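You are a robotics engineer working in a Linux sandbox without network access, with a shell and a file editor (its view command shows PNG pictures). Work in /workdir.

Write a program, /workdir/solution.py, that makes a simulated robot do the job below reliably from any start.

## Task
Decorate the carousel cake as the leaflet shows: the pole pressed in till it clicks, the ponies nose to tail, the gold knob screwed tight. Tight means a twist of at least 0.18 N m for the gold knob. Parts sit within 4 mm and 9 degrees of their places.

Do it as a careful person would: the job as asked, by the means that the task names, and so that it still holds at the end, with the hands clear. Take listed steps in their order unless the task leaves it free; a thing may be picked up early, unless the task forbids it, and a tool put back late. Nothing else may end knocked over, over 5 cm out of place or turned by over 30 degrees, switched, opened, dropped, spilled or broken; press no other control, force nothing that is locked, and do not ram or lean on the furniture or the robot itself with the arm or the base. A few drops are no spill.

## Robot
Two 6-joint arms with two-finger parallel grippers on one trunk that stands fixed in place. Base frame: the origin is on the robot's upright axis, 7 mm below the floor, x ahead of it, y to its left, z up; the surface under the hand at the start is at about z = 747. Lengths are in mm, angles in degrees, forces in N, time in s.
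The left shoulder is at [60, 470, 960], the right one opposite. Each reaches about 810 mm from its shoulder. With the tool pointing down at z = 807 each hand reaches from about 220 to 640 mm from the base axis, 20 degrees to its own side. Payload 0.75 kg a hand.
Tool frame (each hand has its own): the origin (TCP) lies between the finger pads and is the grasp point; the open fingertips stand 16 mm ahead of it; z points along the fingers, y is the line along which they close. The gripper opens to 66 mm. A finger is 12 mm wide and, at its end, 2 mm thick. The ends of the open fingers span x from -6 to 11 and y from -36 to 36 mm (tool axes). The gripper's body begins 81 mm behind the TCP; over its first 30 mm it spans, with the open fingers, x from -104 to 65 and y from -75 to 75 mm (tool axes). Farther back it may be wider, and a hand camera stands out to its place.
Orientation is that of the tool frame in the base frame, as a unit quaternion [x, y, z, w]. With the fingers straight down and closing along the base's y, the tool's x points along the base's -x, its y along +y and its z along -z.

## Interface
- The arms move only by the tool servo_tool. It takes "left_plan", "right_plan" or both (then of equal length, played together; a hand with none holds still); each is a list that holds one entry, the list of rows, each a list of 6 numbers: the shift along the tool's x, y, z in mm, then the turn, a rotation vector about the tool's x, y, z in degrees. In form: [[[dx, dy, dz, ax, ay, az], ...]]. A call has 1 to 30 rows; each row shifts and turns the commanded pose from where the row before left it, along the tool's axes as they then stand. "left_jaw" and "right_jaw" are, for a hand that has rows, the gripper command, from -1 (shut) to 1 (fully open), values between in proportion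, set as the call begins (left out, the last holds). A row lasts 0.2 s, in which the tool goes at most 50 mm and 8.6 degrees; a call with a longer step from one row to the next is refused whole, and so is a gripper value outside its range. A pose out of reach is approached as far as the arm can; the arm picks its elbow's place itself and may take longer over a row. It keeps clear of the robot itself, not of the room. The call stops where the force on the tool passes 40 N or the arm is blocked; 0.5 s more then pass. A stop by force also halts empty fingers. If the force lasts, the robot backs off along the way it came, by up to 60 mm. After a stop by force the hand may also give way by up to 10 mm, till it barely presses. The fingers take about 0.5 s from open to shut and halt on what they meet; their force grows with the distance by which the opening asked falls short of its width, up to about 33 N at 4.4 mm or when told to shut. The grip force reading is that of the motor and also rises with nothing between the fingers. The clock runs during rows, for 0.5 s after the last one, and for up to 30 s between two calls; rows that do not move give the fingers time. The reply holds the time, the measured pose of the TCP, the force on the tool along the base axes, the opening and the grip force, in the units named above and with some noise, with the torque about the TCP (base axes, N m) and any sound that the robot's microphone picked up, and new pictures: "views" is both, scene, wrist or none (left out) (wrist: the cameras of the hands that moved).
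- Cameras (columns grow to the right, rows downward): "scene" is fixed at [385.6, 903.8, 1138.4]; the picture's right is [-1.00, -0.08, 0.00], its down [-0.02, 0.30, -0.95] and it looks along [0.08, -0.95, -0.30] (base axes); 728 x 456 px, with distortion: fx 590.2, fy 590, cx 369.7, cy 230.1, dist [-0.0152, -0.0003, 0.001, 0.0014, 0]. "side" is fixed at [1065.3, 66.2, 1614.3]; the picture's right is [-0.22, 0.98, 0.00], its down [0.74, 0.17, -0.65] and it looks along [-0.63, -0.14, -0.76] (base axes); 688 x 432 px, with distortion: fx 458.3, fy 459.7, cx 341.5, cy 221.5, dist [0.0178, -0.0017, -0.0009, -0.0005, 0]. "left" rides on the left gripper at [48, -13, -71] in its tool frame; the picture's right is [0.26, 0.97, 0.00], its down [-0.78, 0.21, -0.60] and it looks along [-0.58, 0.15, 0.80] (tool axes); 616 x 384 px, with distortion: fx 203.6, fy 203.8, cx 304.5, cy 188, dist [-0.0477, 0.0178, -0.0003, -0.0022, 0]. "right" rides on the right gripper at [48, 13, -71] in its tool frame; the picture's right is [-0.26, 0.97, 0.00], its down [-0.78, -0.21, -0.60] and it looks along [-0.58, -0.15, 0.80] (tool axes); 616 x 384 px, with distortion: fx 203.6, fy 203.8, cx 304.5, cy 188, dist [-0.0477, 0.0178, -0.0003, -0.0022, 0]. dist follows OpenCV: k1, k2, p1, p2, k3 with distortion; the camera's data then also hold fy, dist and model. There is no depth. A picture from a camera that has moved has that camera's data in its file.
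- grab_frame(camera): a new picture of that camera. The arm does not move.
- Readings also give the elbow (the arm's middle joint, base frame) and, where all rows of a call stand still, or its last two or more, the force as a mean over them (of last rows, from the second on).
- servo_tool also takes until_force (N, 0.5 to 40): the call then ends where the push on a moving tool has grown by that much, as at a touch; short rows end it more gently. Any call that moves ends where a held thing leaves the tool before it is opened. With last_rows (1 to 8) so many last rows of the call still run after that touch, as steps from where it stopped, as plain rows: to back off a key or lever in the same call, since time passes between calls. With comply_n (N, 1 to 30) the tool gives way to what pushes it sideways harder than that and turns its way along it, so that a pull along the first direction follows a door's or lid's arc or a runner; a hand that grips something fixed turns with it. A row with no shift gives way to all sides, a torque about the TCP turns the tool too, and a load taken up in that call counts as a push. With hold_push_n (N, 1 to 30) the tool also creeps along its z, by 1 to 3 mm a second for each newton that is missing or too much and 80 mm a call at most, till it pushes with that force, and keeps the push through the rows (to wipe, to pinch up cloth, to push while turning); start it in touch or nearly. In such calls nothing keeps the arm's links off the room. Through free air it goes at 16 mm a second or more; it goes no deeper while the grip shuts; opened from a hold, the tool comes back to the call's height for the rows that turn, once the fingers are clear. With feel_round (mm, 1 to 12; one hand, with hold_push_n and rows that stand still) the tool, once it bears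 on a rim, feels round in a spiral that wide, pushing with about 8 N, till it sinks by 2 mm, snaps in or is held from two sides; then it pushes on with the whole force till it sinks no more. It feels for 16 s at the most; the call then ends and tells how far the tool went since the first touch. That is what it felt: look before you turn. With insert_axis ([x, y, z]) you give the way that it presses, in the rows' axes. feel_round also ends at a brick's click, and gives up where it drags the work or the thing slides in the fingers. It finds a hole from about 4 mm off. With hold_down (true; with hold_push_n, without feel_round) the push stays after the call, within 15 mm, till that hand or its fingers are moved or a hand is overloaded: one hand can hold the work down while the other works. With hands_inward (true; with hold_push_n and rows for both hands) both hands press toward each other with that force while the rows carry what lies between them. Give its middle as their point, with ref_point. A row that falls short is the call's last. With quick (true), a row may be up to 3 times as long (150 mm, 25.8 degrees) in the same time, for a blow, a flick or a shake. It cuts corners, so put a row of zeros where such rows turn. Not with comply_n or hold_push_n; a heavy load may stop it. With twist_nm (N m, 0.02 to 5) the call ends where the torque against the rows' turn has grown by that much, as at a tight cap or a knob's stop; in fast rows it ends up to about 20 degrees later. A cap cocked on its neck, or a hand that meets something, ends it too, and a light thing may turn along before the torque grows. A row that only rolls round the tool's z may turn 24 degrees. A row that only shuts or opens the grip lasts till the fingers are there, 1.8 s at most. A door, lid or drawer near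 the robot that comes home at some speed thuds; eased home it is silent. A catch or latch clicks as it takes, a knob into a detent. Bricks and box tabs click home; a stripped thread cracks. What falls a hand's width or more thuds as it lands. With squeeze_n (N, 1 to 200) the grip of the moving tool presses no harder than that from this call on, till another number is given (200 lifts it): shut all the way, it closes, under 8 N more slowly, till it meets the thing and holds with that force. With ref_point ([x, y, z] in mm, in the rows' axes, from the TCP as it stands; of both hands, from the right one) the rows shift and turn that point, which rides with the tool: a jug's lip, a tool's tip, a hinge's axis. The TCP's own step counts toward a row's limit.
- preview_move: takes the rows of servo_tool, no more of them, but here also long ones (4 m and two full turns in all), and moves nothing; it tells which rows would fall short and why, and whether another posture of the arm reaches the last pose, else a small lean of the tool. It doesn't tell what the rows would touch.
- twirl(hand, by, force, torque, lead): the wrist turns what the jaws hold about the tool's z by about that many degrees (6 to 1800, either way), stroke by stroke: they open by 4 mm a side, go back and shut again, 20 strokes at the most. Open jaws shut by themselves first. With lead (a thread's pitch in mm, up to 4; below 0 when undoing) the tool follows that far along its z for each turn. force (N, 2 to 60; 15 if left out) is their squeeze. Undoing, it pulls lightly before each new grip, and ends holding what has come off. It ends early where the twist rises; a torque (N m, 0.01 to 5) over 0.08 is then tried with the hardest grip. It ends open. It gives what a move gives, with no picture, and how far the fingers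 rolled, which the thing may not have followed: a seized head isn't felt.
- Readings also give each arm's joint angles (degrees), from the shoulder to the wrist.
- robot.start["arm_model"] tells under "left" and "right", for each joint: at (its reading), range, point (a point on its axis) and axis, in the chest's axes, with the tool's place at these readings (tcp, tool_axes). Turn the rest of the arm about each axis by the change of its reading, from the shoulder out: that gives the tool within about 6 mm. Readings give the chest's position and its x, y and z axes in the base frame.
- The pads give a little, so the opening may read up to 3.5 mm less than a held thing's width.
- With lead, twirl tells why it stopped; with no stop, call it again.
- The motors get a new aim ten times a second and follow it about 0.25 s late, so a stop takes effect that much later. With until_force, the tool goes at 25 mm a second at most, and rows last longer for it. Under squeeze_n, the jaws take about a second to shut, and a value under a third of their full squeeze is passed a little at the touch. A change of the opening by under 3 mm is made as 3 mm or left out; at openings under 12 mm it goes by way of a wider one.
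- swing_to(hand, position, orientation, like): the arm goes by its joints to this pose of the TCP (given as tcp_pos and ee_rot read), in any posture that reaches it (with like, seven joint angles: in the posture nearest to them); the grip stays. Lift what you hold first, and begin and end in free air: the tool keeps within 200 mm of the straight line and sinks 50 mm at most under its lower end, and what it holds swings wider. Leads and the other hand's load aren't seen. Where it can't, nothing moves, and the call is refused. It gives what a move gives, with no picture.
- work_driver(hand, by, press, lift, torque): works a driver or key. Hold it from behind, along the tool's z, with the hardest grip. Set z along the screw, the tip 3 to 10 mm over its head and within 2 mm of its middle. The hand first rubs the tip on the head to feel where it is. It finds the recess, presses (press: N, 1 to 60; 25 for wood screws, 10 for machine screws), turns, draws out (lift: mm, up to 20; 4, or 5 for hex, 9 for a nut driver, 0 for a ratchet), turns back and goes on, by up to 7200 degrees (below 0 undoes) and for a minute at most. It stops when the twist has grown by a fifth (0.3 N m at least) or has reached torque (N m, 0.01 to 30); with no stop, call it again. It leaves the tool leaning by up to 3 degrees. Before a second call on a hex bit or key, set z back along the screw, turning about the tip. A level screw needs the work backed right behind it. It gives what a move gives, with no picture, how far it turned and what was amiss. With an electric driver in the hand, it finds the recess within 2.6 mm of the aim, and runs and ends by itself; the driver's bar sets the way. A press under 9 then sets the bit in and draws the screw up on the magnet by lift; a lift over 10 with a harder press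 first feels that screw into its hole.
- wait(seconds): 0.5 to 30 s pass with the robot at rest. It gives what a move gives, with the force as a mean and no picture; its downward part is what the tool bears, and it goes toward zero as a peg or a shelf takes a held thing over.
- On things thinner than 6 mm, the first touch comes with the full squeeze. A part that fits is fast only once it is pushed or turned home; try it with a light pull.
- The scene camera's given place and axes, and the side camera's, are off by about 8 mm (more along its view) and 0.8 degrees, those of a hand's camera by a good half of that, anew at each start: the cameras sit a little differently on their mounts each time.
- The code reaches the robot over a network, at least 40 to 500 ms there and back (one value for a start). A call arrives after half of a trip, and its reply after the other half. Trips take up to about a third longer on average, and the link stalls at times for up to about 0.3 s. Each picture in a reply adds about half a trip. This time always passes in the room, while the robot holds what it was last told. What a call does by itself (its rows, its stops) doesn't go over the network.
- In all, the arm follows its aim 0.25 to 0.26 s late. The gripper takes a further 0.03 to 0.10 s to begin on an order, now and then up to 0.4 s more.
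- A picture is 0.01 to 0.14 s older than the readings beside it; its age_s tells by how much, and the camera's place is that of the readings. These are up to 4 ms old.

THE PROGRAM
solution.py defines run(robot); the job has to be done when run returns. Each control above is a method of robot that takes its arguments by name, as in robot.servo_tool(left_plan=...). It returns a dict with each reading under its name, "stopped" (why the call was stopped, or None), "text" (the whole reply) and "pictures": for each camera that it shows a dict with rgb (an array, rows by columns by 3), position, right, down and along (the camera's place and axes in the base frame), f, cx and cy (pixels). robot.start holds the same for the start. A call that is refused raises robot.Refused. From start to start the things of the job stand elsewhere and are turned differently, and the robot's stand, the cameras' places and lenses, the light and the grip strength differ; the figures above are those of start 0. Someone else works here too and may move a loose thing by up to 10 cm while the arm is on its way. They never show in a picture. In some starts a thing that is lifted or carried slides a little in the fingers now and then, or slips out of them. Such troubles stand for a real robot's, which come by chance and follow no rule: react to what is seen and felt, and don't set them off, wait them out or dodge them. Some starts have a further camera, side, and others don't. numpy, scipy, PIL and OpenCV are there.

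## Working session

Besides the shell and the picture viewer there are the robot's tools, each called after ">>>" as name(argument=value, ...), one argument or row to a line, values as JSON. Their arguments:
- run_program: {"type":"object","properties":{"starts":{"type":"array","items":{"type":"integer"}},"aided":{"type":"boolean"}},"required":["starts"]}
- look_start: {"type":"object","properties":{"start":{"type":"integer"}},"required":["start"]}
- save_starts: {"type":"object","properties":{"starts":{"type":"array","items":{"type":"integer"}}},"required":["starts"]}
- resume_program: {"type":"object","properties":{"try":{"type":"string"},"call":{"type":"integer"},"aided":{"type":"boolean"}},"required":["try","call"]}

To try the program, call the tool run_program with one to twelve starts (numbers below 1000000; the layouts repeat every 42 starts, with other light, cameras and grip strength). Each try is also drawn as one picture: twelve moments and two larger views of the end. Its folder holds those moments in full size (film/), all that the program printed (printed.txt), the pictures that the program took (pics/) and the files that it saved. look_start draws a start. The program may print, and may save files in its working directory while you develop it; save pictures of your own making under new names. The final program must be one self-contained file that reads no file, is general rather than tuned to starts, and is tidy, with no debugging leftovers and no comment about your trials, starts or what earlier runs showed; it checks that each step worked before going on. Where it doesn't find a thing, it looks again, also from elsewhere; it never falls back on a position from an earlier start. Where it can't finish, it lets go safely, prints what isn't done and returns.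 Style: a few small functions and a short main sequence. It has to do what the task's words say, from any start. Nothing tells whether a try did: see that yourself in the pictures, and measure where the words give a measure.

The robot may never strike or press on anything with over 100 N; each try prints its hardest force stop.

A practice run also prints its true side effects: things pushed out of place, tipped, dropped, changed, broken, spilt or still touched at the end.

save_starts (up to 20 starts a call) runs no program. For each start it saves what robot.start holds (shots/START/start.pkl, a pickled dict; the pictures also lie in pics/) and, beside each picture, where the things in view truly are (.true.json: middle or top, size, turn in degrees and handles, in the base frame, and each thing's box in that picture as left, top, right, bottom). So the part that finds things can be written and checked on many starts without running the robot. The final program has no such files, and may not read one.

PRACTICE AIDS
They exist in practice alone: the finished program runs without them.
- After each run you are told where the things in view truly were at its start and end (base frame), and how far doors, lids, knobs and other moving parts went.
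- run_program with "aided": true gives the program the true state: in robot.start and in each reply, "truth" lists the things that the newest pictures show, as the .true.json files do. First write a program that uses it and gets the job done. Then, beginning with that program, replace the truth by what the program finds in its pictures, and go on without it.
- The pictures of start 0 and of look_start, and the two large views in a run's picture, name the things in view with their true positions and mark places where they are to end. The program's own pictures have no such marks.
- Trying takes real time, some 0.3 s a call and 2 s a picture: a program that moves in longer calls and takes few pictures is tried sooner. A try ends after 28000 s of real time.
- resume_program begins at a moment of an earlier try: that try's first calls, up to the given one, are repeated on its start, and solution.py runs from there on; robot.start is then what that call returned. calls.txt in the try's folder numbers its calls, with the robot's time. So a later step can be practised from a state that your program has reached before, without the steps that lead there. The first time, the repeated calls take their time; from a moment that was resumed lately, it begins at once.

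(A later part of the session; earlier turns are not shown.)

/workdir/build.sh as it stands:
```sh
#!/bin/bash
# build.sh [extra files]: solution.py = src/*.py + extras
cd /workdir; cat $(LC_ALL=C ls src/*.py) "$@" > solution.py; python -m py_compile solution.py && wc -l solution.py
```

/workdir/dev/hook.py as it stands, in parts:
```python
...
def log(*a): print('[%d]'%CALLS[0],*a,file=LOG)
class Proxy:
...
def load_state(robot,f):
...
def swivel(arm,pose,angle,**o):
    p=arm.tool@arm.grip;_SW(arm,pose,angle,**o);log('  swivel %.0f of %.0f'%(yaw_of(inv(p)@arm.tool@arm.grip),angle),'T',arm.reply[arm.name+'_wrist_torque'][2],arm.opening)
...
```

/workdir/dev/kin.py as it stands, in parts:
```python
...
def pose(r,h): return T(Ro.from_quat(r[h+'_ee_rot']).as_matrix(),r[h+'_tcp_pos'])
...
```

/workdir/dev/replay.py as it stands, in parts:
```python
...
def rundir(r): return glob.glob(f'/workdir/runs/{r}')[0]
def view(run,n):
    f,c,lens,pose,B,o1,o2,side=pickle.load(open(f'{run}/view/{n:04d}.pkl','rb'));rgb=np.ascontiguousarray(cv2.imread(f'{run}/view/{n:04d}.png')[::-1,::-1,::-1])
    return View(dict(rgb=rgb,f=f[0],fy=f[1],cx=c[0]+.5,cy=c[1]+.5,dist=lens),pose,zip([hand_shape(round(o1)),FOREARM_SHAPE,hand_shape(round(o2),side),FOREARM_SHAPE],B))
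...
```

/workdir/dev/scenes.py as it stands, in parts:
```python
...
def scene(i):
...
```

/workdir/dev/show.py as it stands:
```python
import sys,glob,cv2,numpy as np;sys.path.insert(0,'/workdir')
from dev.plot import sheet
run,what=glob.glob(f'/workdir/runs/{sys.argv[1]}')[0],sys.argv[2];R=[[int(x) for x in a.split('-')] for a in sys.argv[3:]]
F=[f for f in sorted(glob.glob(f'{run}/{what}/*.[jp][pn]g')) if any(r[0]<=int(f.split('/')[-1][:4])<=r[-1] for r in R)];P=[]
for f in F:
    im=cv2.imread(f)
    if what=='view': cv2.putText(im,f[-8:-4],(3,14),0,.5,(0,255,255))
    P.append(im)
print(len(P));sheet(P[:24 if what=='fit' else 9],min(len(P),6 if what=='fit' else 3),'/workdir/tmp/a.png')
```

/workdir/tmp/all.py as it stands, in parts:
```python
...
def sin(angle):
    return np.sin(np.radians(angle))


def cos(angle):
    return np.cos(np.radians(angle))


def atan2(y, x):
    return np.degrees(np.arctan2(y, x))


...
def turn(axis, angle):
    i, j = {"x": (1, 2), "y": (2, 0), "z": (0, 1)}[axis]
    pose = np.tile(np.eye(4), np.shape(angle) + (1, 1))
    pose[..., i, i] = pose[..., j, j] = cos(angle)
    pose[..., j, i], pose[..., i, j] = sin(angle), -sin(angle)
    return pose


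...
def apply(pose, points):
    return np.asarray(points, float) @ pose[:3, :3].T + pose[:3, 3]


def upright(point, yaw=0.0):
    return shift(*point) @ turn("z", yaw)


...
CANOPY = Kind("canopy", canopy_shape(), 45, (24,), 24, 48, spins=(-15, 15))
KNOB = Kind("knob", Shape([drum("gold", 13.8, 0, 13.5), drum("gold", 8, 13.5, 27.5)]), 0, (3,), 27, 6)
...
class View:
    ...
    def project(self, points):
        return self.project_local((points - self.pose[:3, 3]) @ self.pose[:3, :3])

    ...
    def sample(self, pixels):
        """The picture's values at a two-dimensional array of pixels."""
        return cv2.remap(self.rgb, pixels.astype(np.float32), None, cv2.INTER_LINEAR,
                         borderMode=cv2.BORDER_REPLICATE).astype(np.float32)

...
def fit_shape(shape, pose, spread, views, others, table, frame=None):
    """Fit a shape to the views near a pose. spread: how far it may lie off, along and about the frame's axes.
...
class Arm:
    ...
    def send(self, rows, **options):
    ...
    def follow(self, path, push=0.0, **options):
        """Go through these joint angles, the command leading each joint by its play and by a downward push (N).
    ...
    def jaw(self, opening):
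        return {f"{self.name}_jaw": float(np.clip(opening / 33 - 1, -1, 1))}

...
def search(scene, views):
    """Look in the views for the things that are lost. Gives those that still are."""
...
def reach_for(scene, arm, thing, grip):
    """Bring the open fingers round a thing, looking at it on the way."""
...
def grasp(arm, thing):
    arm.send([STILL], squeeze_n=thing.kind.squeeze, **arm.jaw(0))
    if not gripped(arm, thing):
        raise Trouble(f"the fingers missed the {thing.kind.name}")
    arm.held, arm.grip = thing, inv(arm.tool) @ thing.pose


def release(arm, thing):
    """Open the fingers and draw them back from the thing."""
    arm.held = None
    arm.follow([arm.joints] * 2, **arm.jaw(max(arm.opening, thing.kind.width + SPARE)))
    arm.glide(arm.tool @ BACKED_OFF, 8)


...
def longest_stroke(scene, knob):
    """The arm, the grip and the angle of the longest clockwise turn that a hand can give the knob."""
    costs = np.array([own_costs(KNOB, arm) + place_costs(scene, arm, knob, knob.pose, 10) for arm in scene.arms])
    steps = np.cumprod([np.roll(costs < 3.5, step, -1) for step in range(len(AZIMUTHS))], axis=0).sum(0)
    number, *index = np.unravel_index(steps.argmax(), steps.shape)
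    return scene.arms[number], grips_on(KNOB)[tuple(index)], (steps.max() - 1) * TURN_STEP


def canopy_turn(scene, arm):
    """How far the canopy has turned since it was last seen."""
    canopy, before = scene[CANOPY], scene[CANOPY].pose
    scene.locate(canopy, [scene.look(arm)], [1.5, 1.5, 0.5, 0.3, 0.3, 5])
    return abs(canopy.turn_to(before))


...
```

```bash
cd /workdir && for r in 14 17; do python - <<EOF
import re
o=[];on=0
for l in open('runs/034_start$r/log.txt'):
    if 'STROKE' in l: on=1;o.append('|')
    if not on: continue
    if 'locate canopy 20' in l: c=float(re.search(r'at \[(.*?)\]',l).group(1).split()[2])
    if 'locate cake 20' in l: o.append('c%.0f,%.0f/%.0f'%(*map(float,re.search(r'at \[(.*?)\]',l).group(1).split()[:2]),float(l.split()[-1])))
    if 'locate knob 20' in l: o.append('h%.1f'%(float(re.search(r'at \[(.*?)\]',l).group(1).split()[2])-c))
    if 'DECK truly' in l: o.append('d'+l.split()[-1])
    if 'TROUBLE' in l and 'row' in l: o.append('S'+re.findall(r'row (\d+)',l)[0])
print(' '.join(o).lstrip('| ')[:800])
EOF
done; ./lg '034*14' 2714 2730 'settle|FOUND' | cut -c1-130 | head; ls runs/034_start14/view | tail -12 | tr '\n' ' '; python dev/show.py '037*' view 967-979; cp tmp/a.png tmp/b.png;  python - <<'EOF'
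import cv2,glob,numpy as np
F=[f'runs/037_start21/view/{n:04d}.png' for n in range(965,980,2)]+[f for f in sorted(glob.glob('runs/034_start14/view/27*.png')) if 2716<int(f[-8:-4])<2728][:2]
P=[cv2.resize(cv2.imread(f)[100:260,228:388],None,fx=2,fy=2,interpolation=cv2.INTER_CUBIC) for f in F];P+=[0*P[0]]*(10-len(P))
cv2.imwrite('tmp/a.png',np.vstack([np.hstack(P[:5]),np.hstack(P[5:])]))
EOF
```

```text
d-160 | S3 c435,-70/-4 h35.4 | d-165 S3 c435,-70/-4 h35.5 | S3 c435,-70/-4 h35.4 | S3 c435,-71/-5 h35.3 | d-168 S3 c435,-71/-5 h35.3 | S3 c435,-71/-5 h35.3 | d174 S7 c435,-71/-5 h35.6 | d162 S10 c435,-71/-5 h35.5 | S3 c435,-71/-5 h35.6 | d157 S3 c435,-71/-5 h35.5 | S3 c435,-71/-5 h35.4 | d151 S3 c435,-71/-5 h35.6 | S3 c435,-71/-5 h35.5 | d147 S3 c435,-71/-5 h35.4 | S3 c435,-71/-5 h35.4 | S3 c435,-71/-5 h35.4 | d143 S3 c434,-73/-4 h35.3 | d137 S4 c434,-73/-4 h35.5 | d132 S6 c434,-72/-4 h35.4 | d114 S11 c434,-72/-4 h35.6 | d111 S3 c434,-72/-4 h35.3 | d106 S3 c434,-73/-4 h35.5 | S3 c434,-73/-4 h35.4 | d101 S3 c434,-73/-4 h35.4 | d90 S7 c433,-73/-4 h35.4 | d68 S12 c433,-74/-4 h35.5 | d29 S13 c433,-74/-4 h35.3 | d26 S3 c433,-74/-4 h35.3 | d23 S3 c433,-74/-4 h35.3 | S3 c433,-74/-4 h35.4 | d20 S3
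d-116 S13 c450,-44/7 h35.5 | c449,-44/7 h35.5 | d-120 S3 c451,-42/7 h35.6 | d-135 S7 c452,-41/7 h35.2 | d-160 S12 c454,-40/7 h35.8 | d-166 S4 c455,-39/7 h35.4 | d-169 S3 c454,-40/7 h35.6 | S3 c454,-40/7 h35.5 | d177 S10 c457,-39/5 h35.7 | d149 S13 c456,-39/5 h35.6 | S3 c456,-40/5 h35.5 | S3 c456,-40/5 h35.5 | S3 c456,-40/5 h35.4 | d143 S3 c455,-40/5 h35.6 | d136 S6 c456,-40/5 h35.5 | d133 S5 c455,-40/5 h35.5 | d128 S7 c455,-40/5 h35.4 | d104 | d101 S3 c455,-41/5 h35.6 | d96 S6 c457,-39/5 h35.7 | d86 S7 c457,-38/5 h35.6 | d73 S12 c457,-39/5 h35.7 | d69 S3 c457,-39/5 h35.6 | d56 S6 c457,-39/5 h35.7 | d53 S4 c457,-39/5 h35.6 | d40 S8 c457,-39/5 h35.5 | d27 S12 c455,-40/5 h35.5 | S3 c455,-40/4 h35.5 | d18 S5 c455,-39/4 h35.5 | S3 c455,-40/5 h35.6 | d14 S3 c455,-40/5 h35.7 | d11 S4 c455,-40/5 h
[2714] follow deck [0.9 0.9] [432.9 -74.4 835.6] tilt 0.3 yaw 116.8
[2714] deck yaw 116.8
[2714] locate pole 20 seen 0.0 FAILED d [0. 0. 0.] dtilt 0.0 at [432.2 -75.0 801.8] tilt 0.2 yaw -4.5
[2714] TROUBLE the pole is not where it should be
[2714] STROKE right lean 0 322.5
[2717] locate knob 1 seen 0.8 d [0.1 0.5 0.2] dtilt 0.3 at [432.5 -73.8 959.6] tilt 0.3 yaw 0.0
[2727] grasp opening 26.8
[2728] DECK truly -32
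[2728] swivel -54 of -54 T 0.1 25.3
[2729] locate canopy 1 seen 0.9 d [-0.0 0.6 0.6] dtilt 0.1 at [431.9 -74.4 923.9] tilt 0.1 yaw -162.1
2714.pkl 2714.png 2717.pkl 2717.png 2729.pkl 2729.png 2734.pkl 2734.png 2740.pkl 2740.png 2750.pkl 2750.png 7
```

View /workdir/tmp/a.png

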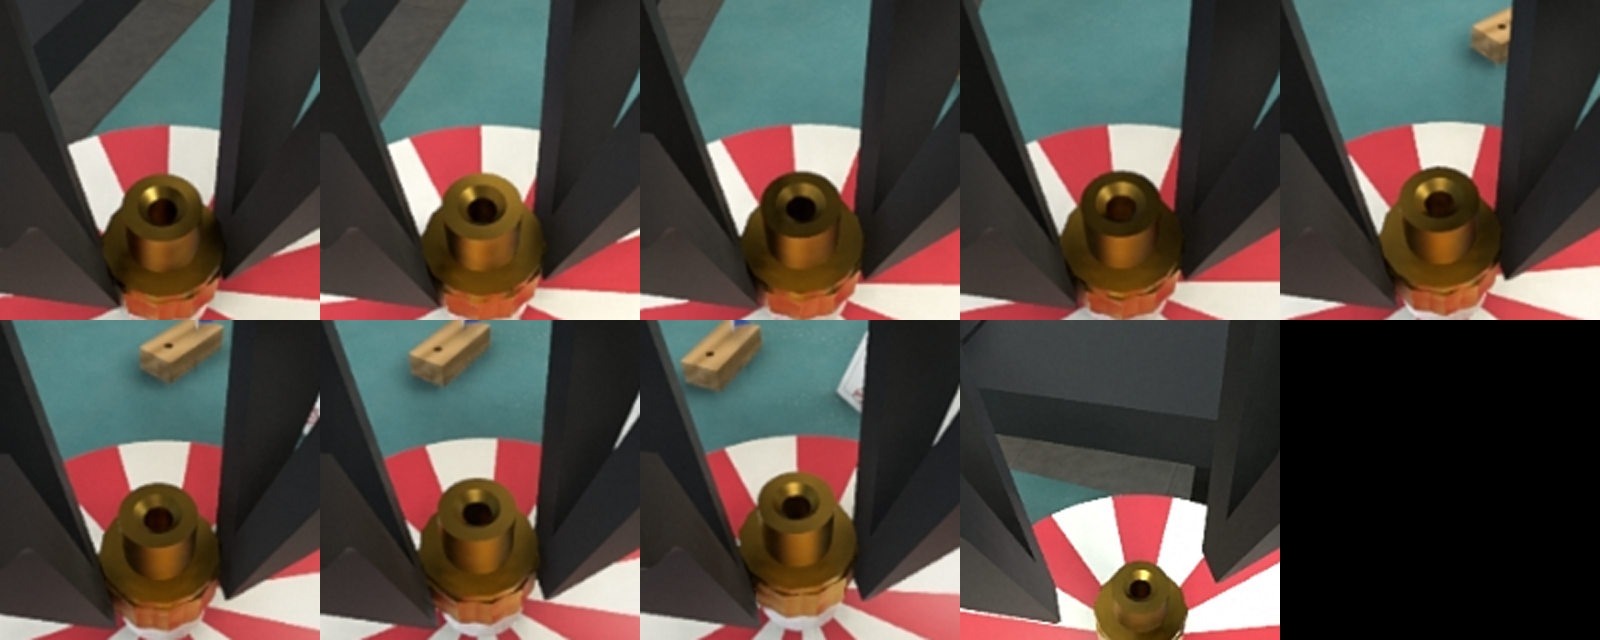

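```bash
cd /workdir && cat > dev/e10.py <<'EOF'

def run(robot):
    robot=Proxy(robot);scene=load_state(robot,'/workdir/runs/035_start21/state_942.pkl');CALLS[0]=930
    for a in scene.arms: a.command=a.reading
    knob,canopy=scene[KNOB],scene[CANOPY];knob.pose=upright(knob.place);arm,grip,angle=longest_stroke(scene,knob);S={}
    def rep(tag):
        T=arm.reply[arm.name+'_wrist_torque'][2];c=canopy_turn(scene,arm);print(f'{CALLS[0]}:{tag} T{T} c{c:.0f};',end=' ');return T
    def take():
        reach_for(scene,arm,knob,grip);S['p']=knob.pose=upright(knob.place);grasp(arm,knob);print();rep('grip')
    def go(a):
        swivel(arm,S['p'],-a,push=1.5);S['p']=S['p']@turn('z',-a);return rep(a)
    def drop(): release(arm,knob);knob.pose=upright(knob.place)
    take();go(30);go(30)
    for i in range(10):
        if go(8)>.35: break
    arm.follow([arm.joints]*2,**arm.jaw(37));rep('open');drop();take()
    for i in range(9): go(-5)
    drop();take()
    for i in range(12):
        if go(8)>.35: break
    for k in range(3):
        drop();take()
        for i in range(5): go(8)
    drop()
EOF
./build.sh dev/hook.py dev/e10.py
```

```text
1676 solution.py
```

>>> resume_program(
  try="035_start21",
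  call=929,
)

```text
start 21: the program crashed; ended at 1965 s after 46 calls; force stops 0; side effects: none; picture: runs/038_start21/film.png
truly, at the start (base frame, mm): carousel ring cake middle [448.0, -73.0, 791.0], turned -91.0 degrees; carousel deck middle [533.0, 174.0, 755.0], turned -93.0 degrees; carousel barrel middle [411.0, -545.0, 782.0], turned 78.0 degrees; white sugar pony middle [534.0, -279.0, 791.0], turned -94.0 degrees; pink sugar pony middle [473.0, -353.0, 791.0], turned -94.0 degrees; white sugar pony middle [524.0, -434.0, 791.0], turned -94.0 degrees; pink sugar pony middle [529.0, -356.0, 791.0], turned -94.0 degrees; white sugar pony middle [468.0, -431.0, 791.0], turned -94.0 degrees; pink sugar pony middle [478.0, -275.0, 791.0], turned -94.0 degrees; striped canopy middle [340.0, 193.0, 765.0], turned -88.0 degrees; blue flag middle [658.0, 336.0, 778.0], turned -65.0 degrees; pink meringue middle [296.0, -244.0, 761.0], turned -83.0 degrees; yellow meringue middle [384.0, -304.0, 761.0], turned -87.0 degrees; pink meringue middle [396.0, -398.0, 761.0], turned -137.0 degrees; yellow meringue middle [685.0, -274.0, 761.0], turned -164.0 degrees; pink meringue middle [333.0, -326.0, 761.0], turned -111.0 degrees
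truly, at the end (base frame, mm): carousel ring cake middle [433.0, -66.0, 791.0], turned -146.0 degrees; carousel deck middle [433.0, -66.0, 857.0], turned 172.0 degrees; carousel barrel middle [433.0, -66.0, 901.0], turned -108.0 degrees; white sugar pony middle [409.0, -20.0, 892.0], turned -158.0 degrees; pink sugar pony middle [459.0, -116.0, 892.0], turned 34.0 degrees; white sugar pony middle [402.0, -114.0, 892.0], turned -28.0 degrees; pink sugar pony middle [376.0, -63.0, 892.0], turned -112.0 degrees; white sugar pony middle [481.0, -72.0, 892.0], turned 85.0 degrees; striped canopy middle [433.0, -66.0, 954.0], turned 101.0 degrees; blue flag middle [658.0, 336.0, 778.0], turned -65.0 degrees; pink meringue middle [312.0, -89.0, 773.0], turned 1.0 degrees; yellow meringue middle [535.0, -134.0, 773.0], turned -80.0 degrees; pink meringue middle [553.0, -42.0, 773.0], turned 177.0 degrees; yellow meringue middle [501.0, 35.0, 773.0], turned -23.0 degrees; pink meringue middle [456.0, -186.0, 773.0], turned 66.0 degrees; yellow meringue middle [331.0, 3.0, 773.0], turned -169.0 degrees

944:grip T0.02 c8; 946:30 T0.25 c8; 948:30 T0.27 c8; 950:8 T0.18 c1; 952:8 T0.3 c1; 954:8 T0.35 c3; 956:8 T0.41 c5; 958:open T-0.03 c0; 
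967:grip T0.12 c0; 969:-5 T-0.21 c4; 971:-5 T-0.25 c4; 973:-5 T-0.22 c5; Traceback (most recent call last):
  File "<frozen runpy>", line 203, in _run_module_as_main
  File "<frozen runpy>", line 88, in _run_code
  File "solution.py", line 1669, in run
    for i in range(9): go(-5)
                       ~~^^^^
  File "solution.py", line 1663, in go
    swivel(arm,S['p'],-a,push=1.5);S['p']=S['p']@turn('z',-a);return rep(a)
    ~~~~~~^^^^^^^^^^^^^^^^^^^^^^^^
  File "solution.py", line 1648, in swivel
    p=arm.tool@arm.grip;_SW(arm,pose,angle,**o);log('  swivel %.0f of %.0f'%(yaw_of(inv(p)@arm.tool@arm.grip),angle),'T',arm.reply[arm.name+'_wrist_torque'][2],arm.opening)
                        ~~~^^^^^^^^^^^^^^^^^^^^
  File "solution.py", line 1235, in swivel
    arm.follow([arm.solve_nearest(tool) for tool in pose @ turn("z", angles) @ inv(arm.grip)], **options)
    ~~~~~~~~~~^^^^^^^^^^^^^^^^^^^^^^^^^^^^^^^^^^^^^^^^^^^^^^^^^^^^^^^^^^^^^^^^^^^^^^^^^^^^^^^^^^^^^^^^^^^
  File "solution.py", line 663, in follow
    self.send([to_row(inv(a) @ b) for a, b in zip(poses, poses[1:])], **options)
    ~~~~~~~~~^^^^^^^^^^^^^^^^^^^^^^^^^^^^^^^^^^^^^^^^^^^^^^^^^^^^^^^^^^^^^^^^^^^
  File "solution.py", line 650, in send
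    raise Trouble(f"the {self.name} arm {self.reply['stopped']}")
<run_path>.Trouble: the right arm stopped in row 5 (right hand): the held thing left the tool; the commanded pose is now the measured one
```

```bash
cd /workdir && ./lg '038*' 0 2000 | cut -c1-150 | grep -v "canopy turned" | tail -28; python dev/show.py '038*' view 944-950 956-975
```

```text
[944] locate canopy 1 seen 0.9 d [-0.4 0.2 -0.1] dtilt 0.1 at [422.6 -68.8 933.2] tilt 0.5 yaw -23.1
[945] swivel -29 of -30 T 0.2 25.2
[946] locate canopy 1 seen 0.9 d [0.3 0.0 0.] dtilt 0.1 at [422.9 -68.8 933.2] tilt 0.5 yaw -31.0
[947] swivel -30 of -30 T 0.2 25.2
[948] locate canopy 1 seen 0.9 d [0.0 -0.0 -0.0] dtilt 0.1 at [423.0 -68.8 933.1] tilt 0.4 yaw -38.9
[949] swivel -8 of -8 T 0.1 23.8
[950] locate canopy 1 seen 0.9 d [-0.4 -0.0 -0.0] dtilt 0.0 at [422.6 -68.9 933.1] tilt 0.4 yaw -39.5
[951] swivel -8 of -8 T 0.3 22.8
[952] locate canopy 1 seen 0.9 d [0.1 0.4 0.0] dtilt 0.1 at [422.7 -68.4 933.1] tilt 0.4 yaw -40.5
[953] swivel -8 of -8 T 0.3 21.3
[954] locate canopy 1 seen 0.9 d [-0.3 2.4 -0.0] dtilt 0.0 at [422.4 -66.0 933.1] tilt 0.4 yaw -43.3
[955] swivel -7 of -8 T 0.4 21.3
[956] locate canopy 1 seen 0.9 d [0.0 1.2 0.2] dtilt 0.0 at [422.4 -64.8 933.3] tilt 0.4 yaw -48.4
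[958] locate canopy 1 seen 0.9 d [0.0 -0.1 -0.1] dtilt 0.1 at [422.5 -64.9 933.1] tilt 0.3 yaw -48.8
[960] glide {} err [-2.7 -3.2 13.5] F [-10.3, -11.0, -3.6] open 37.1
[962] locate knob 1 seen 0.8 d [-3.2 8.1 0.3] dtilt 0.1 at [423.3 -64.4 969.0] tilt 0.1 yaw -0.0
[964] settle 2.5 calls 2 err [0.1 -0.0 -1.6]
[965] settle 1 calls 1 err [-0.1 -0.2 0.6]
[966] grasp opening 26.2
[967] locate canopy 1 seen 0.9 d [0.4 0.1 0.1] dtilt 0.1 at [423.0 -64.8 933.3] tilt 0.4 yaw -48.9
[968] swivel 4 of 5 T -0.2 26.2
[969] locate canopy 1 seen 0.9 d [-0.2 0.0 -0.2] dtilt 0.0 at [422.7 -64.7 933.0] tilt 0.4 yaw -45.3
[970] swivel 5 of 5 T -0.2 26.2
[971] locate canopy 1 seen 0.9 d [-0.1 -0.1 0.1] dtilt 0.1 at [422.6 -64.8 933.2] tilt 0.4 yaw -41.7
[972] swivel 5 of 5 T -0.2 26.2
[973] locate canopy 1 seen 0.9 d [-0.1 0.2 -0.1] dtilt 0.0 at [422.5 -64.6 933.0] tilt 0.4 yaw -36.9
[975] REPLY servo_tool {'stopped in row 5 (right hand)': 'the held thing left the tool; the commanded pose is now the measured one'} stopped in row 5 
[975] TROUBLE the right arm stopped in row 5 (right hand): the held thing left the tool; the commanded pose is now the measured one
11
```

View /workdir/tmp/a.png

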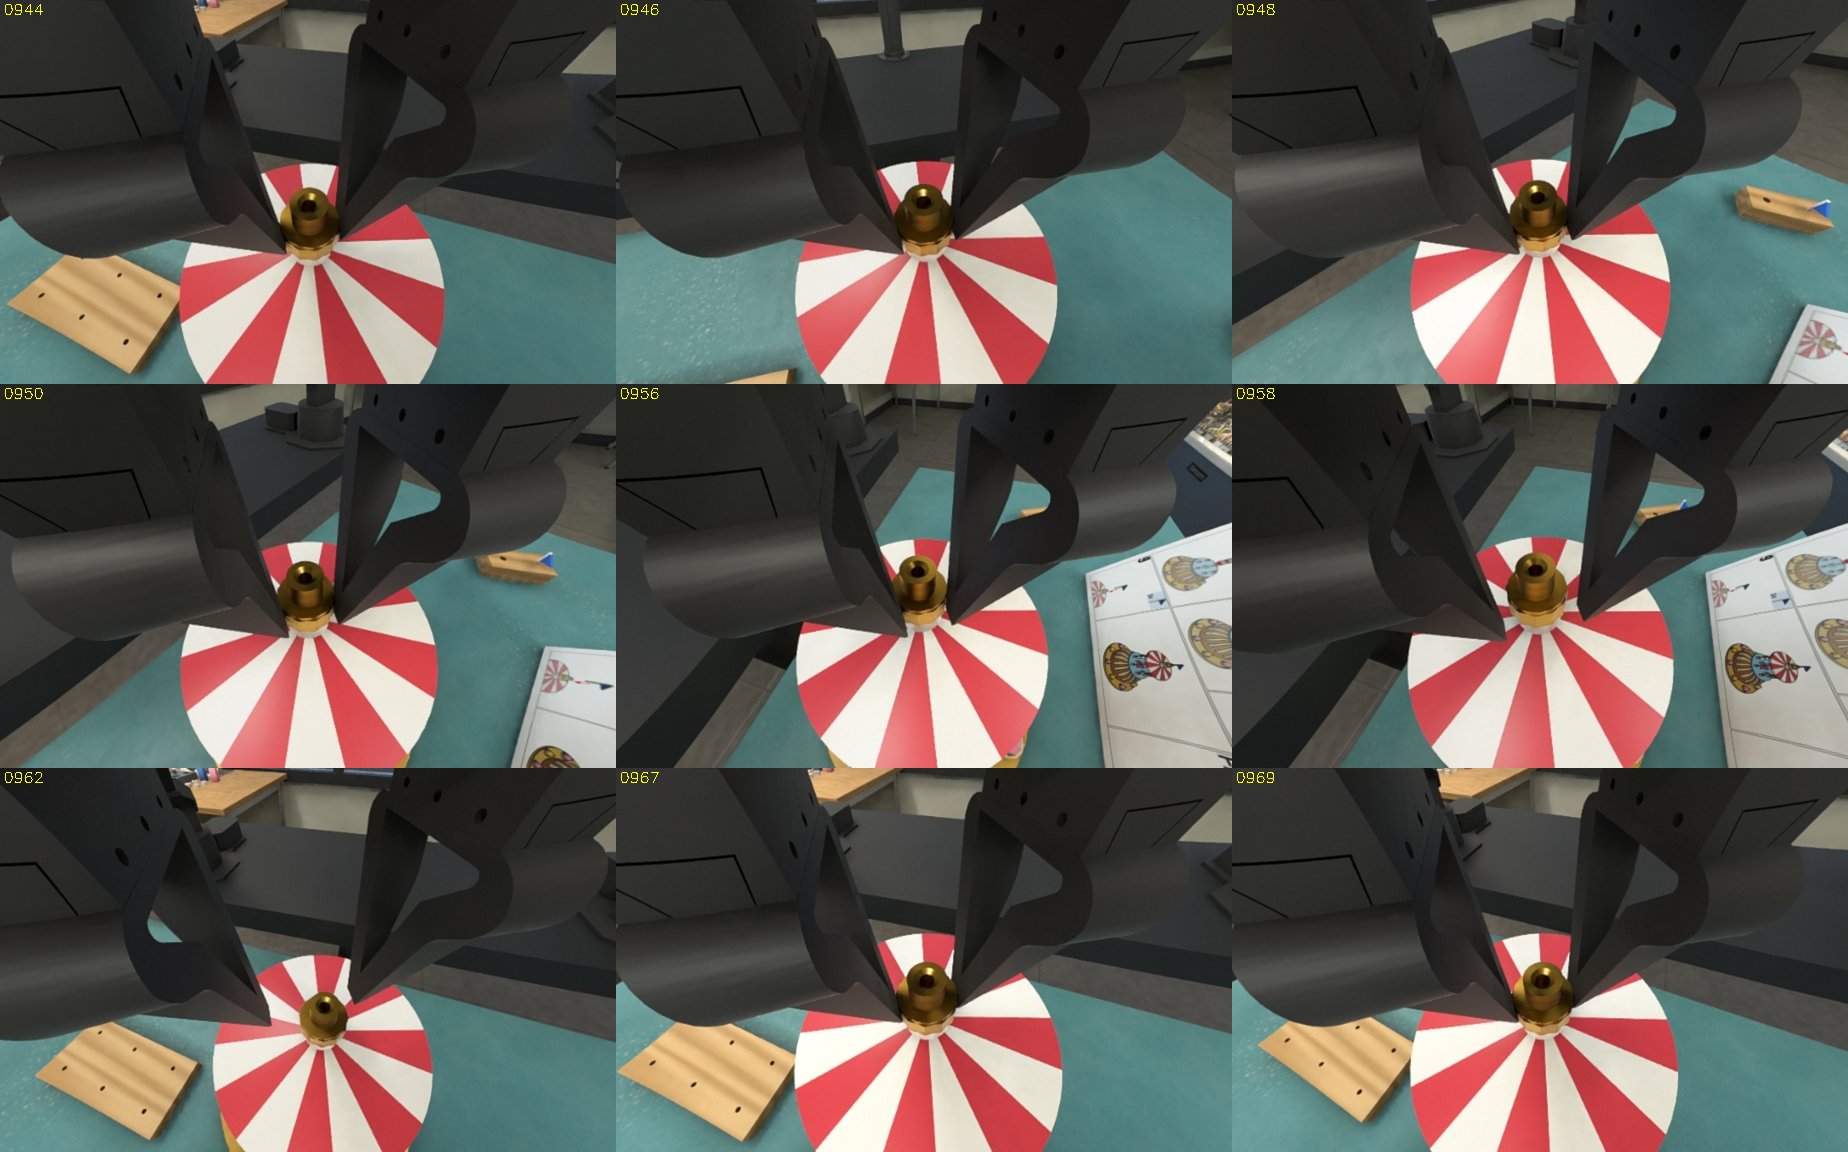

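```bash
cd /workdir && cat > dev/flute.py <<'EOF'
import sys;sys.path.insert(0,'.')
from dev.replay import *
def tops(r,lo,hi):
    run=rundir(r);P=[];T=''
    for l in open(run+'/log.txt'):
        if 'swivel' in l: T=l.split()[-2]
        if 'locate canopy' in l: import re;C=np.array(re.search(r'at \[(.*?)\]',l).group(1).split(),float);cy=l.split()[-1]
        if 'canopy turned' not in l: continue
        n=int(l[1:l.index(']')])
        if not lo<=n<=hi: continue
        v=view(run,n);K=fit_shape(KNOB.shape,upright(C+[0,0,35.5]),[.7,.7,.3,0,0,0],[v],[(CANOPY.shape,upright(C,float(cy)))],740)[0];e=apply(inv(K),v.pose[:3,3]);a0=atan2(e[1],e[0])
        a,z=np.meshgrid(a0+np.arange(-45,45,.3),np.arange(16,-2,-.4));im=v.sample(v.project(apply(K,np.dstack([13.5*cos(a),13.5*sin(a),z]))))[...,::-1]
        g=np.log(im[2:16].sum(-1)).mean(0);g=g-np.polyval(np.polyfit(a[0]-a0,g,3),a[0]-a0);c=(g*np.hanning(len(g))*np.exp(12j*np.radians(a[0]))).mean()
        print(n,'cam %.0f canopy %s flute %.0f (%.0f) T %s h %.2f'%(a0,cy,np.degrees(np.angle(c))/12%30,abs(c)*1e3,T,K[2,3]-C[2]))
        im=np.uint8(255*(im/255)**.7);cv2.putText(im,f'{n}',(3,14),0,.45,(0,255,255));P.append(im)
    return P
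P=sum((tops(r,int(a),int(b)) for r,a,b in zip(*[iter(sys.argv[1:])]*3)),[])
h=(len(P)+2)//3;P+=[0*P[0]]*(3*h-len(P));cv2.imwrite('tmp/a.png',np.hstack([np.vstack(P[i*h:i*h+h]) for i in range(3)]))
EOF
python dev/flute.py '037*' 0 2000 '038*' 0 2000
```

```text
939 cam 17 canopy -22.8 flute 13 (63) T  h 35.35
941 cam 10 canopy -24.6 flute 9 (73) T -0.18 h 35.37
943 cam -1 canopy -29.4 flute 2 (88) T 0.23 h 35.36
945 cam -12 canopy -35.3 flute 22 (74) T 0.17 h 35.29
947 cam -22 canopy -43.1 flute 14 (65) T 0.18 h 35.31
949 cam -23 canopy -43.5 flute 13 (67) T -0.15 h 35.31
951 cam -25 canopy -44.7 flute 12 (68) T -0.15 h 35.37
953 cam -30 canopy -47.6 flute 7 (68) T -0.21 h 35.28
955 cam -34 canopy -50.1 flute 3 (65) T -0.19 h 35.30
957 cam -39 canopy -52.3 flute 1 (67) T -0.17 h 35.25
959 cam -41 canopy -54.0 flute 27 (55) T -0.17 h 35.24
961 cam -48 canopy -56.9 flute 21 (38) T -0.19 h 35.29
963 cam -55 canopy -61.2 flute 14 (21) T -0.17 h 35.23
965 cam -62 canopy -65.7 flute 6 (18) T -0.16 h 35.34
967 cam -73 canopy -73.6 flute 27 (13) T 0.24 h 35.37
969 cam -83 canopy -81.2 flute 21 (18) T 0.28 h 35.32
971 cam -93 canopy -90.2 flute 8 (18) T 0.42 h 35.39
973 cam -102 canopy -95.0 flute 5 (24) T 0.4 h 35.42
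975 cam -111 canopy -99.6 flute 29 (18) T 0.36 h 35.41
977 cam -119 canopy -104.5 flute 24 (44) T 0.23 h 35.37
979 cam -128 canopy -106.1 flute 22 (32) T 0.21 h 35.35
944 cam 17 canopy -23.1 flute 12 (63) T  h 35.35
946 cam -13 canopy -31.0 flute 24 (68) T 0.25 h 35.31
948 cam -42 canopy -38.9 flute 8 (72) T 0.27 h 35.37
950 cam -50 canopy -39.5 flute 7 (75) T 0.18 h 35.35
952 cam -57 canopy -40.5 flute 7 (49) T 0.3 h 35.40
954 cam -65 canopy -43.3 flute 4 (50) T 0.35 h 35.41
956 cam -72 canopy -48.4 flute 26 (55) T 0.41 h 35.36
958 cam -73 canopy -48.8 flute 26 (30) T 0.41 h 35.47
967 cam 15 canopy -48.9 flute 26 (76) T 0.41 h 35.41
969 cam 19 canopy -45.3 flute 0 (70) T -0.21 h 35.39
971 cam 25 canopy -41.7 flute 5 (68) T -0.25 h 35.42
973 cam 30 canopy -36.9 flute 10 (77) T -0.22 h 35.42
```

View /workdir/tmp/a.png

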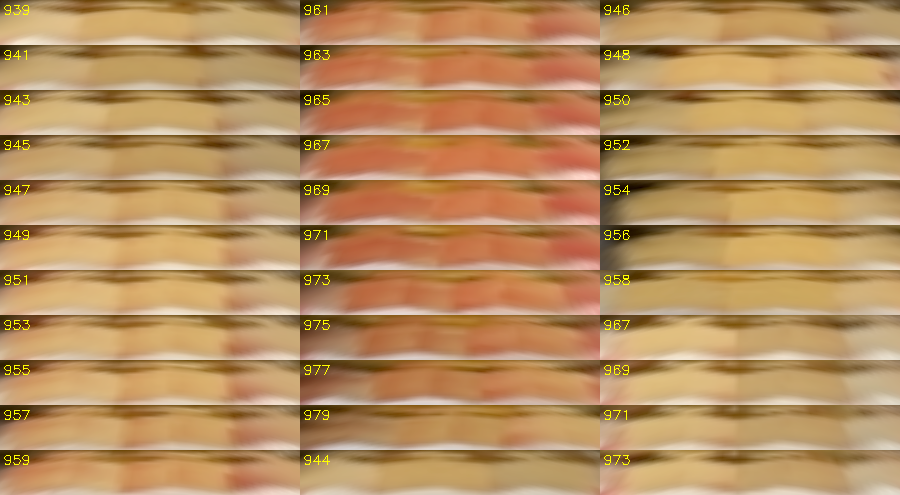

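```bash
cd /workdir && cat > dev/e10.py <<'EOF'

def run(robot):
    robot=Proxy(robot);scene=load_state(robot,'/workdir/runs/035_start21/state_942.pkl');CALLS[0]=930
    for a in scene.arms: a.command=a.reading
    knob,canopy=scene[KNOB],scene[CANOPY];knob.pose=upright(knob.place);arm,grip,angle=longest_stroke(scene,knob);grip=turn('z',-60)@grip
    def roll(a,step=2,**k):
        q=arm.reading[5];c=arm.command;arm.send([[0,0,0,0,0,step*np.sign(a)]]*int(abs(a)/step),**k)
        if not arm.reply['stopped']: arm.command=c+[0,0,0,0,0,a]
        if k: print('thr',k['twist_nm'],'went %.0f'%(arm.reading[5]-q),'T',arm.reply[arm.name+'_wrist_torque'][2],(arm.reply['stopped'] or '')[11:17],end='; ')
    print('air reversed',end=' ')
    for t in(.04,.1,.2): roll(-20);roll(20,twist_nm=t)
    print('\nair forward',end=' ')
    for t in(.04,.1): roll(-24);roll(4);roll(20,twist_nm=t)
    for t in(.12,.18,.22,.26,.3,.36,.44):
        reach_for(scene,arm,knob,grip);p=knob.pose=upright(knob.place);grasp(arm,knob);roll(2);canopy_turn(scene,arm);print('\nT0',arm.reply[arm.name+'_wrist_torque'][2],end=' ')
        roll(24,twist_nm=t);print('canopy %.1f'%canopy_turn(scene,arm),end='');release(arm,knob);knob.pose=p
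EOF
./build.sh dev/hook.py dev/e10.py
```

```text
1668 solution.py
```

>>> resume_program(
  try="035_start21",
  call=929,
)

```text
start 21: the program ran to its end; ended at 2083 s after 105 calls; force stops 0; side effects: none; picture: runs/039_start21/film.png
truly, at the start (base frame, mm): carousel ring cake middle [448.0, -73.0, 791.0], turned -91.0 degrees; carousel deck middle [533.0, 174.0, 755.0], turned -93.0 degrees; carousel barrel middle [411.0, -545.0, 782.0], turned 78.0 degrees; white sugar pony middle [534.0, -279.0, 791.0], turned -94.0 degrees; pink sugar pony middle [473.0, -353.0, 791.0], turned -94.0 degrees; white sugar pony middle [524.0, -434.0, 791.0], turned -94.0 degrees; pink sugar pony middle [529.0, -356.0, 791.0], turned -94.0 degrees; white sugar pony middle [468.0, -431.0, 791.0], turned -94.0 degrees; pink sugar pony middle [478.0, -275.0, 791.0], turned -94.0 degrees; striped canopy middle [340.0, 193.0, 765.0], turned -88.0 degrees; blue flag middle [658.0, 336.0, 778.0], turned -65.0 degrees; pink meringue middle [296.0, -244.0, 761.0], turned -83.0 degrees; yellow meringue middle [384.0, -304.0, 761.0], turned -87.0 degrees; pink meringue middle [396.0, -398.0, 761.0], turned -137.0 degrees; yellow meringue middle [685.0, -274.0, 761.0], turned -164.0 degrees; pink meringue middle [333.0, -326.0, 761.0], turned -111.0 degrees
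truly, at the end (base frame, mm): carousel ring cake middle [421.0, -74.0, 791.0], turned -92.0 degrees; carousel deck middle [421.0, -75.0, 857.0], turned -174.0 degrees; carousel barrel middle [421.0, -75.0, 901.0], turned -95.0 degrees; pink sugar pony middle [458.0, -117.0, 892.0], turned 40.0 degrees; white sugar pony middle [402.0, -128.0, 892.0], turned -21.0 degrees; pink sugar pony middle [366.0, -85.0, 892.0], turned -86.0 degrees; white sugar pony middle [473.0, -73.0, 892.0], turned 94.0 degrees; pink sugar pony middle [440.0, -30.0, 892.0], turned 160.0 degrees; striped canopy middle [421.0, -75.0, 954.0], turned 112.0 degrees; blue flag middle [658.0, 336.0, 778.0], turned -65.0 degrees; pink meringue middle [369.0, -186.0, 773.0], turned 55.0 degrees; yellow meringue middle [536.0, -32.0, 773.0], turned -25.0 degrees; pink meringue middle [472.0, 38.0, 773.0], turned -129.0 degrees; yellow meringue middle [379.0, 40.0, 773.0], turned 31.0 degrees; pink meringue middle [532.0, -126.0, 773.0], turned 119.0 degrees; yellow meringue middle [463.0, -190.0, 773.0], turned 27.0 degrees
air reversed thr 0.04 went 19 T 0.15 ; thr 0.1 went 19 T 0.12 ; thr 0.2 went 19 T 0.11 ; 
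air forward thr 0.04 went 20 T 0.14 ; thr 0.1 went 20 T 0.13 ; 
T0 0.18 thr 0.12 went 24 T 0.23 ; canopy 15.8
T0 0.2 thr 0.18 went 24 T 0.22 ; canopy 7.6
T0 0.14 thr 0.22 went 24 T 0.21 ; canopy 21.5
T0 0.15 thr 0.26 went 24 T 0.19 ; canopy 11.4
T0 0.22 thr 0.3 went 24 T 0.19 ; canopy 15.1
T0 0.27 thr 0.36 went 24 T 0.22 ; canopy 22.3
T0 0.19 thr 0.44 went 24 T 0.22 ; canopy 8.7
```

```bash
cd /workdir && python dev/flute.py '039*' 0 2000
```

```text
950 cam -46 canopy -24.5 flute 9 (25) T  h 35.29
952 cam -70 canopy -40.3 flute 10 (17) T  h 35.37
964 cam -43 canopy -41.5 flute 13 (66) T  h 35.46
966 cam -68 canopy -49.1 flute 4 (39) T  h 35.30
978 cam -46 canopy -50.7 flute 4 (59) T  h 35.48
980 cam -70 canopy -72.2 flute 10 (55) T  h 35.47
993 cam -46 canopy -73.1 flute 9 (29) T  h 35.39
995 cam -70 canopy -84.5 flute 28 (54) T  h 35.34
1005 cam -45 canopy -85.8 flute 25 (24) T  h 35.34
1007 cam -70 canopy -100.9 flute 10 (18) T  h 35.35
1017 cam -46 canopy -102.8 flute 8 (50) T  h 35.39
1019 cam -71 canopy -125.1 flute 12 (30) T  h 35.42
1030 cam -46 canopy -126.4 flute 13 (56) T  h 35.52
1032 cam -70 canopy -135.1 flute 3 (37) T  h 35.42
```

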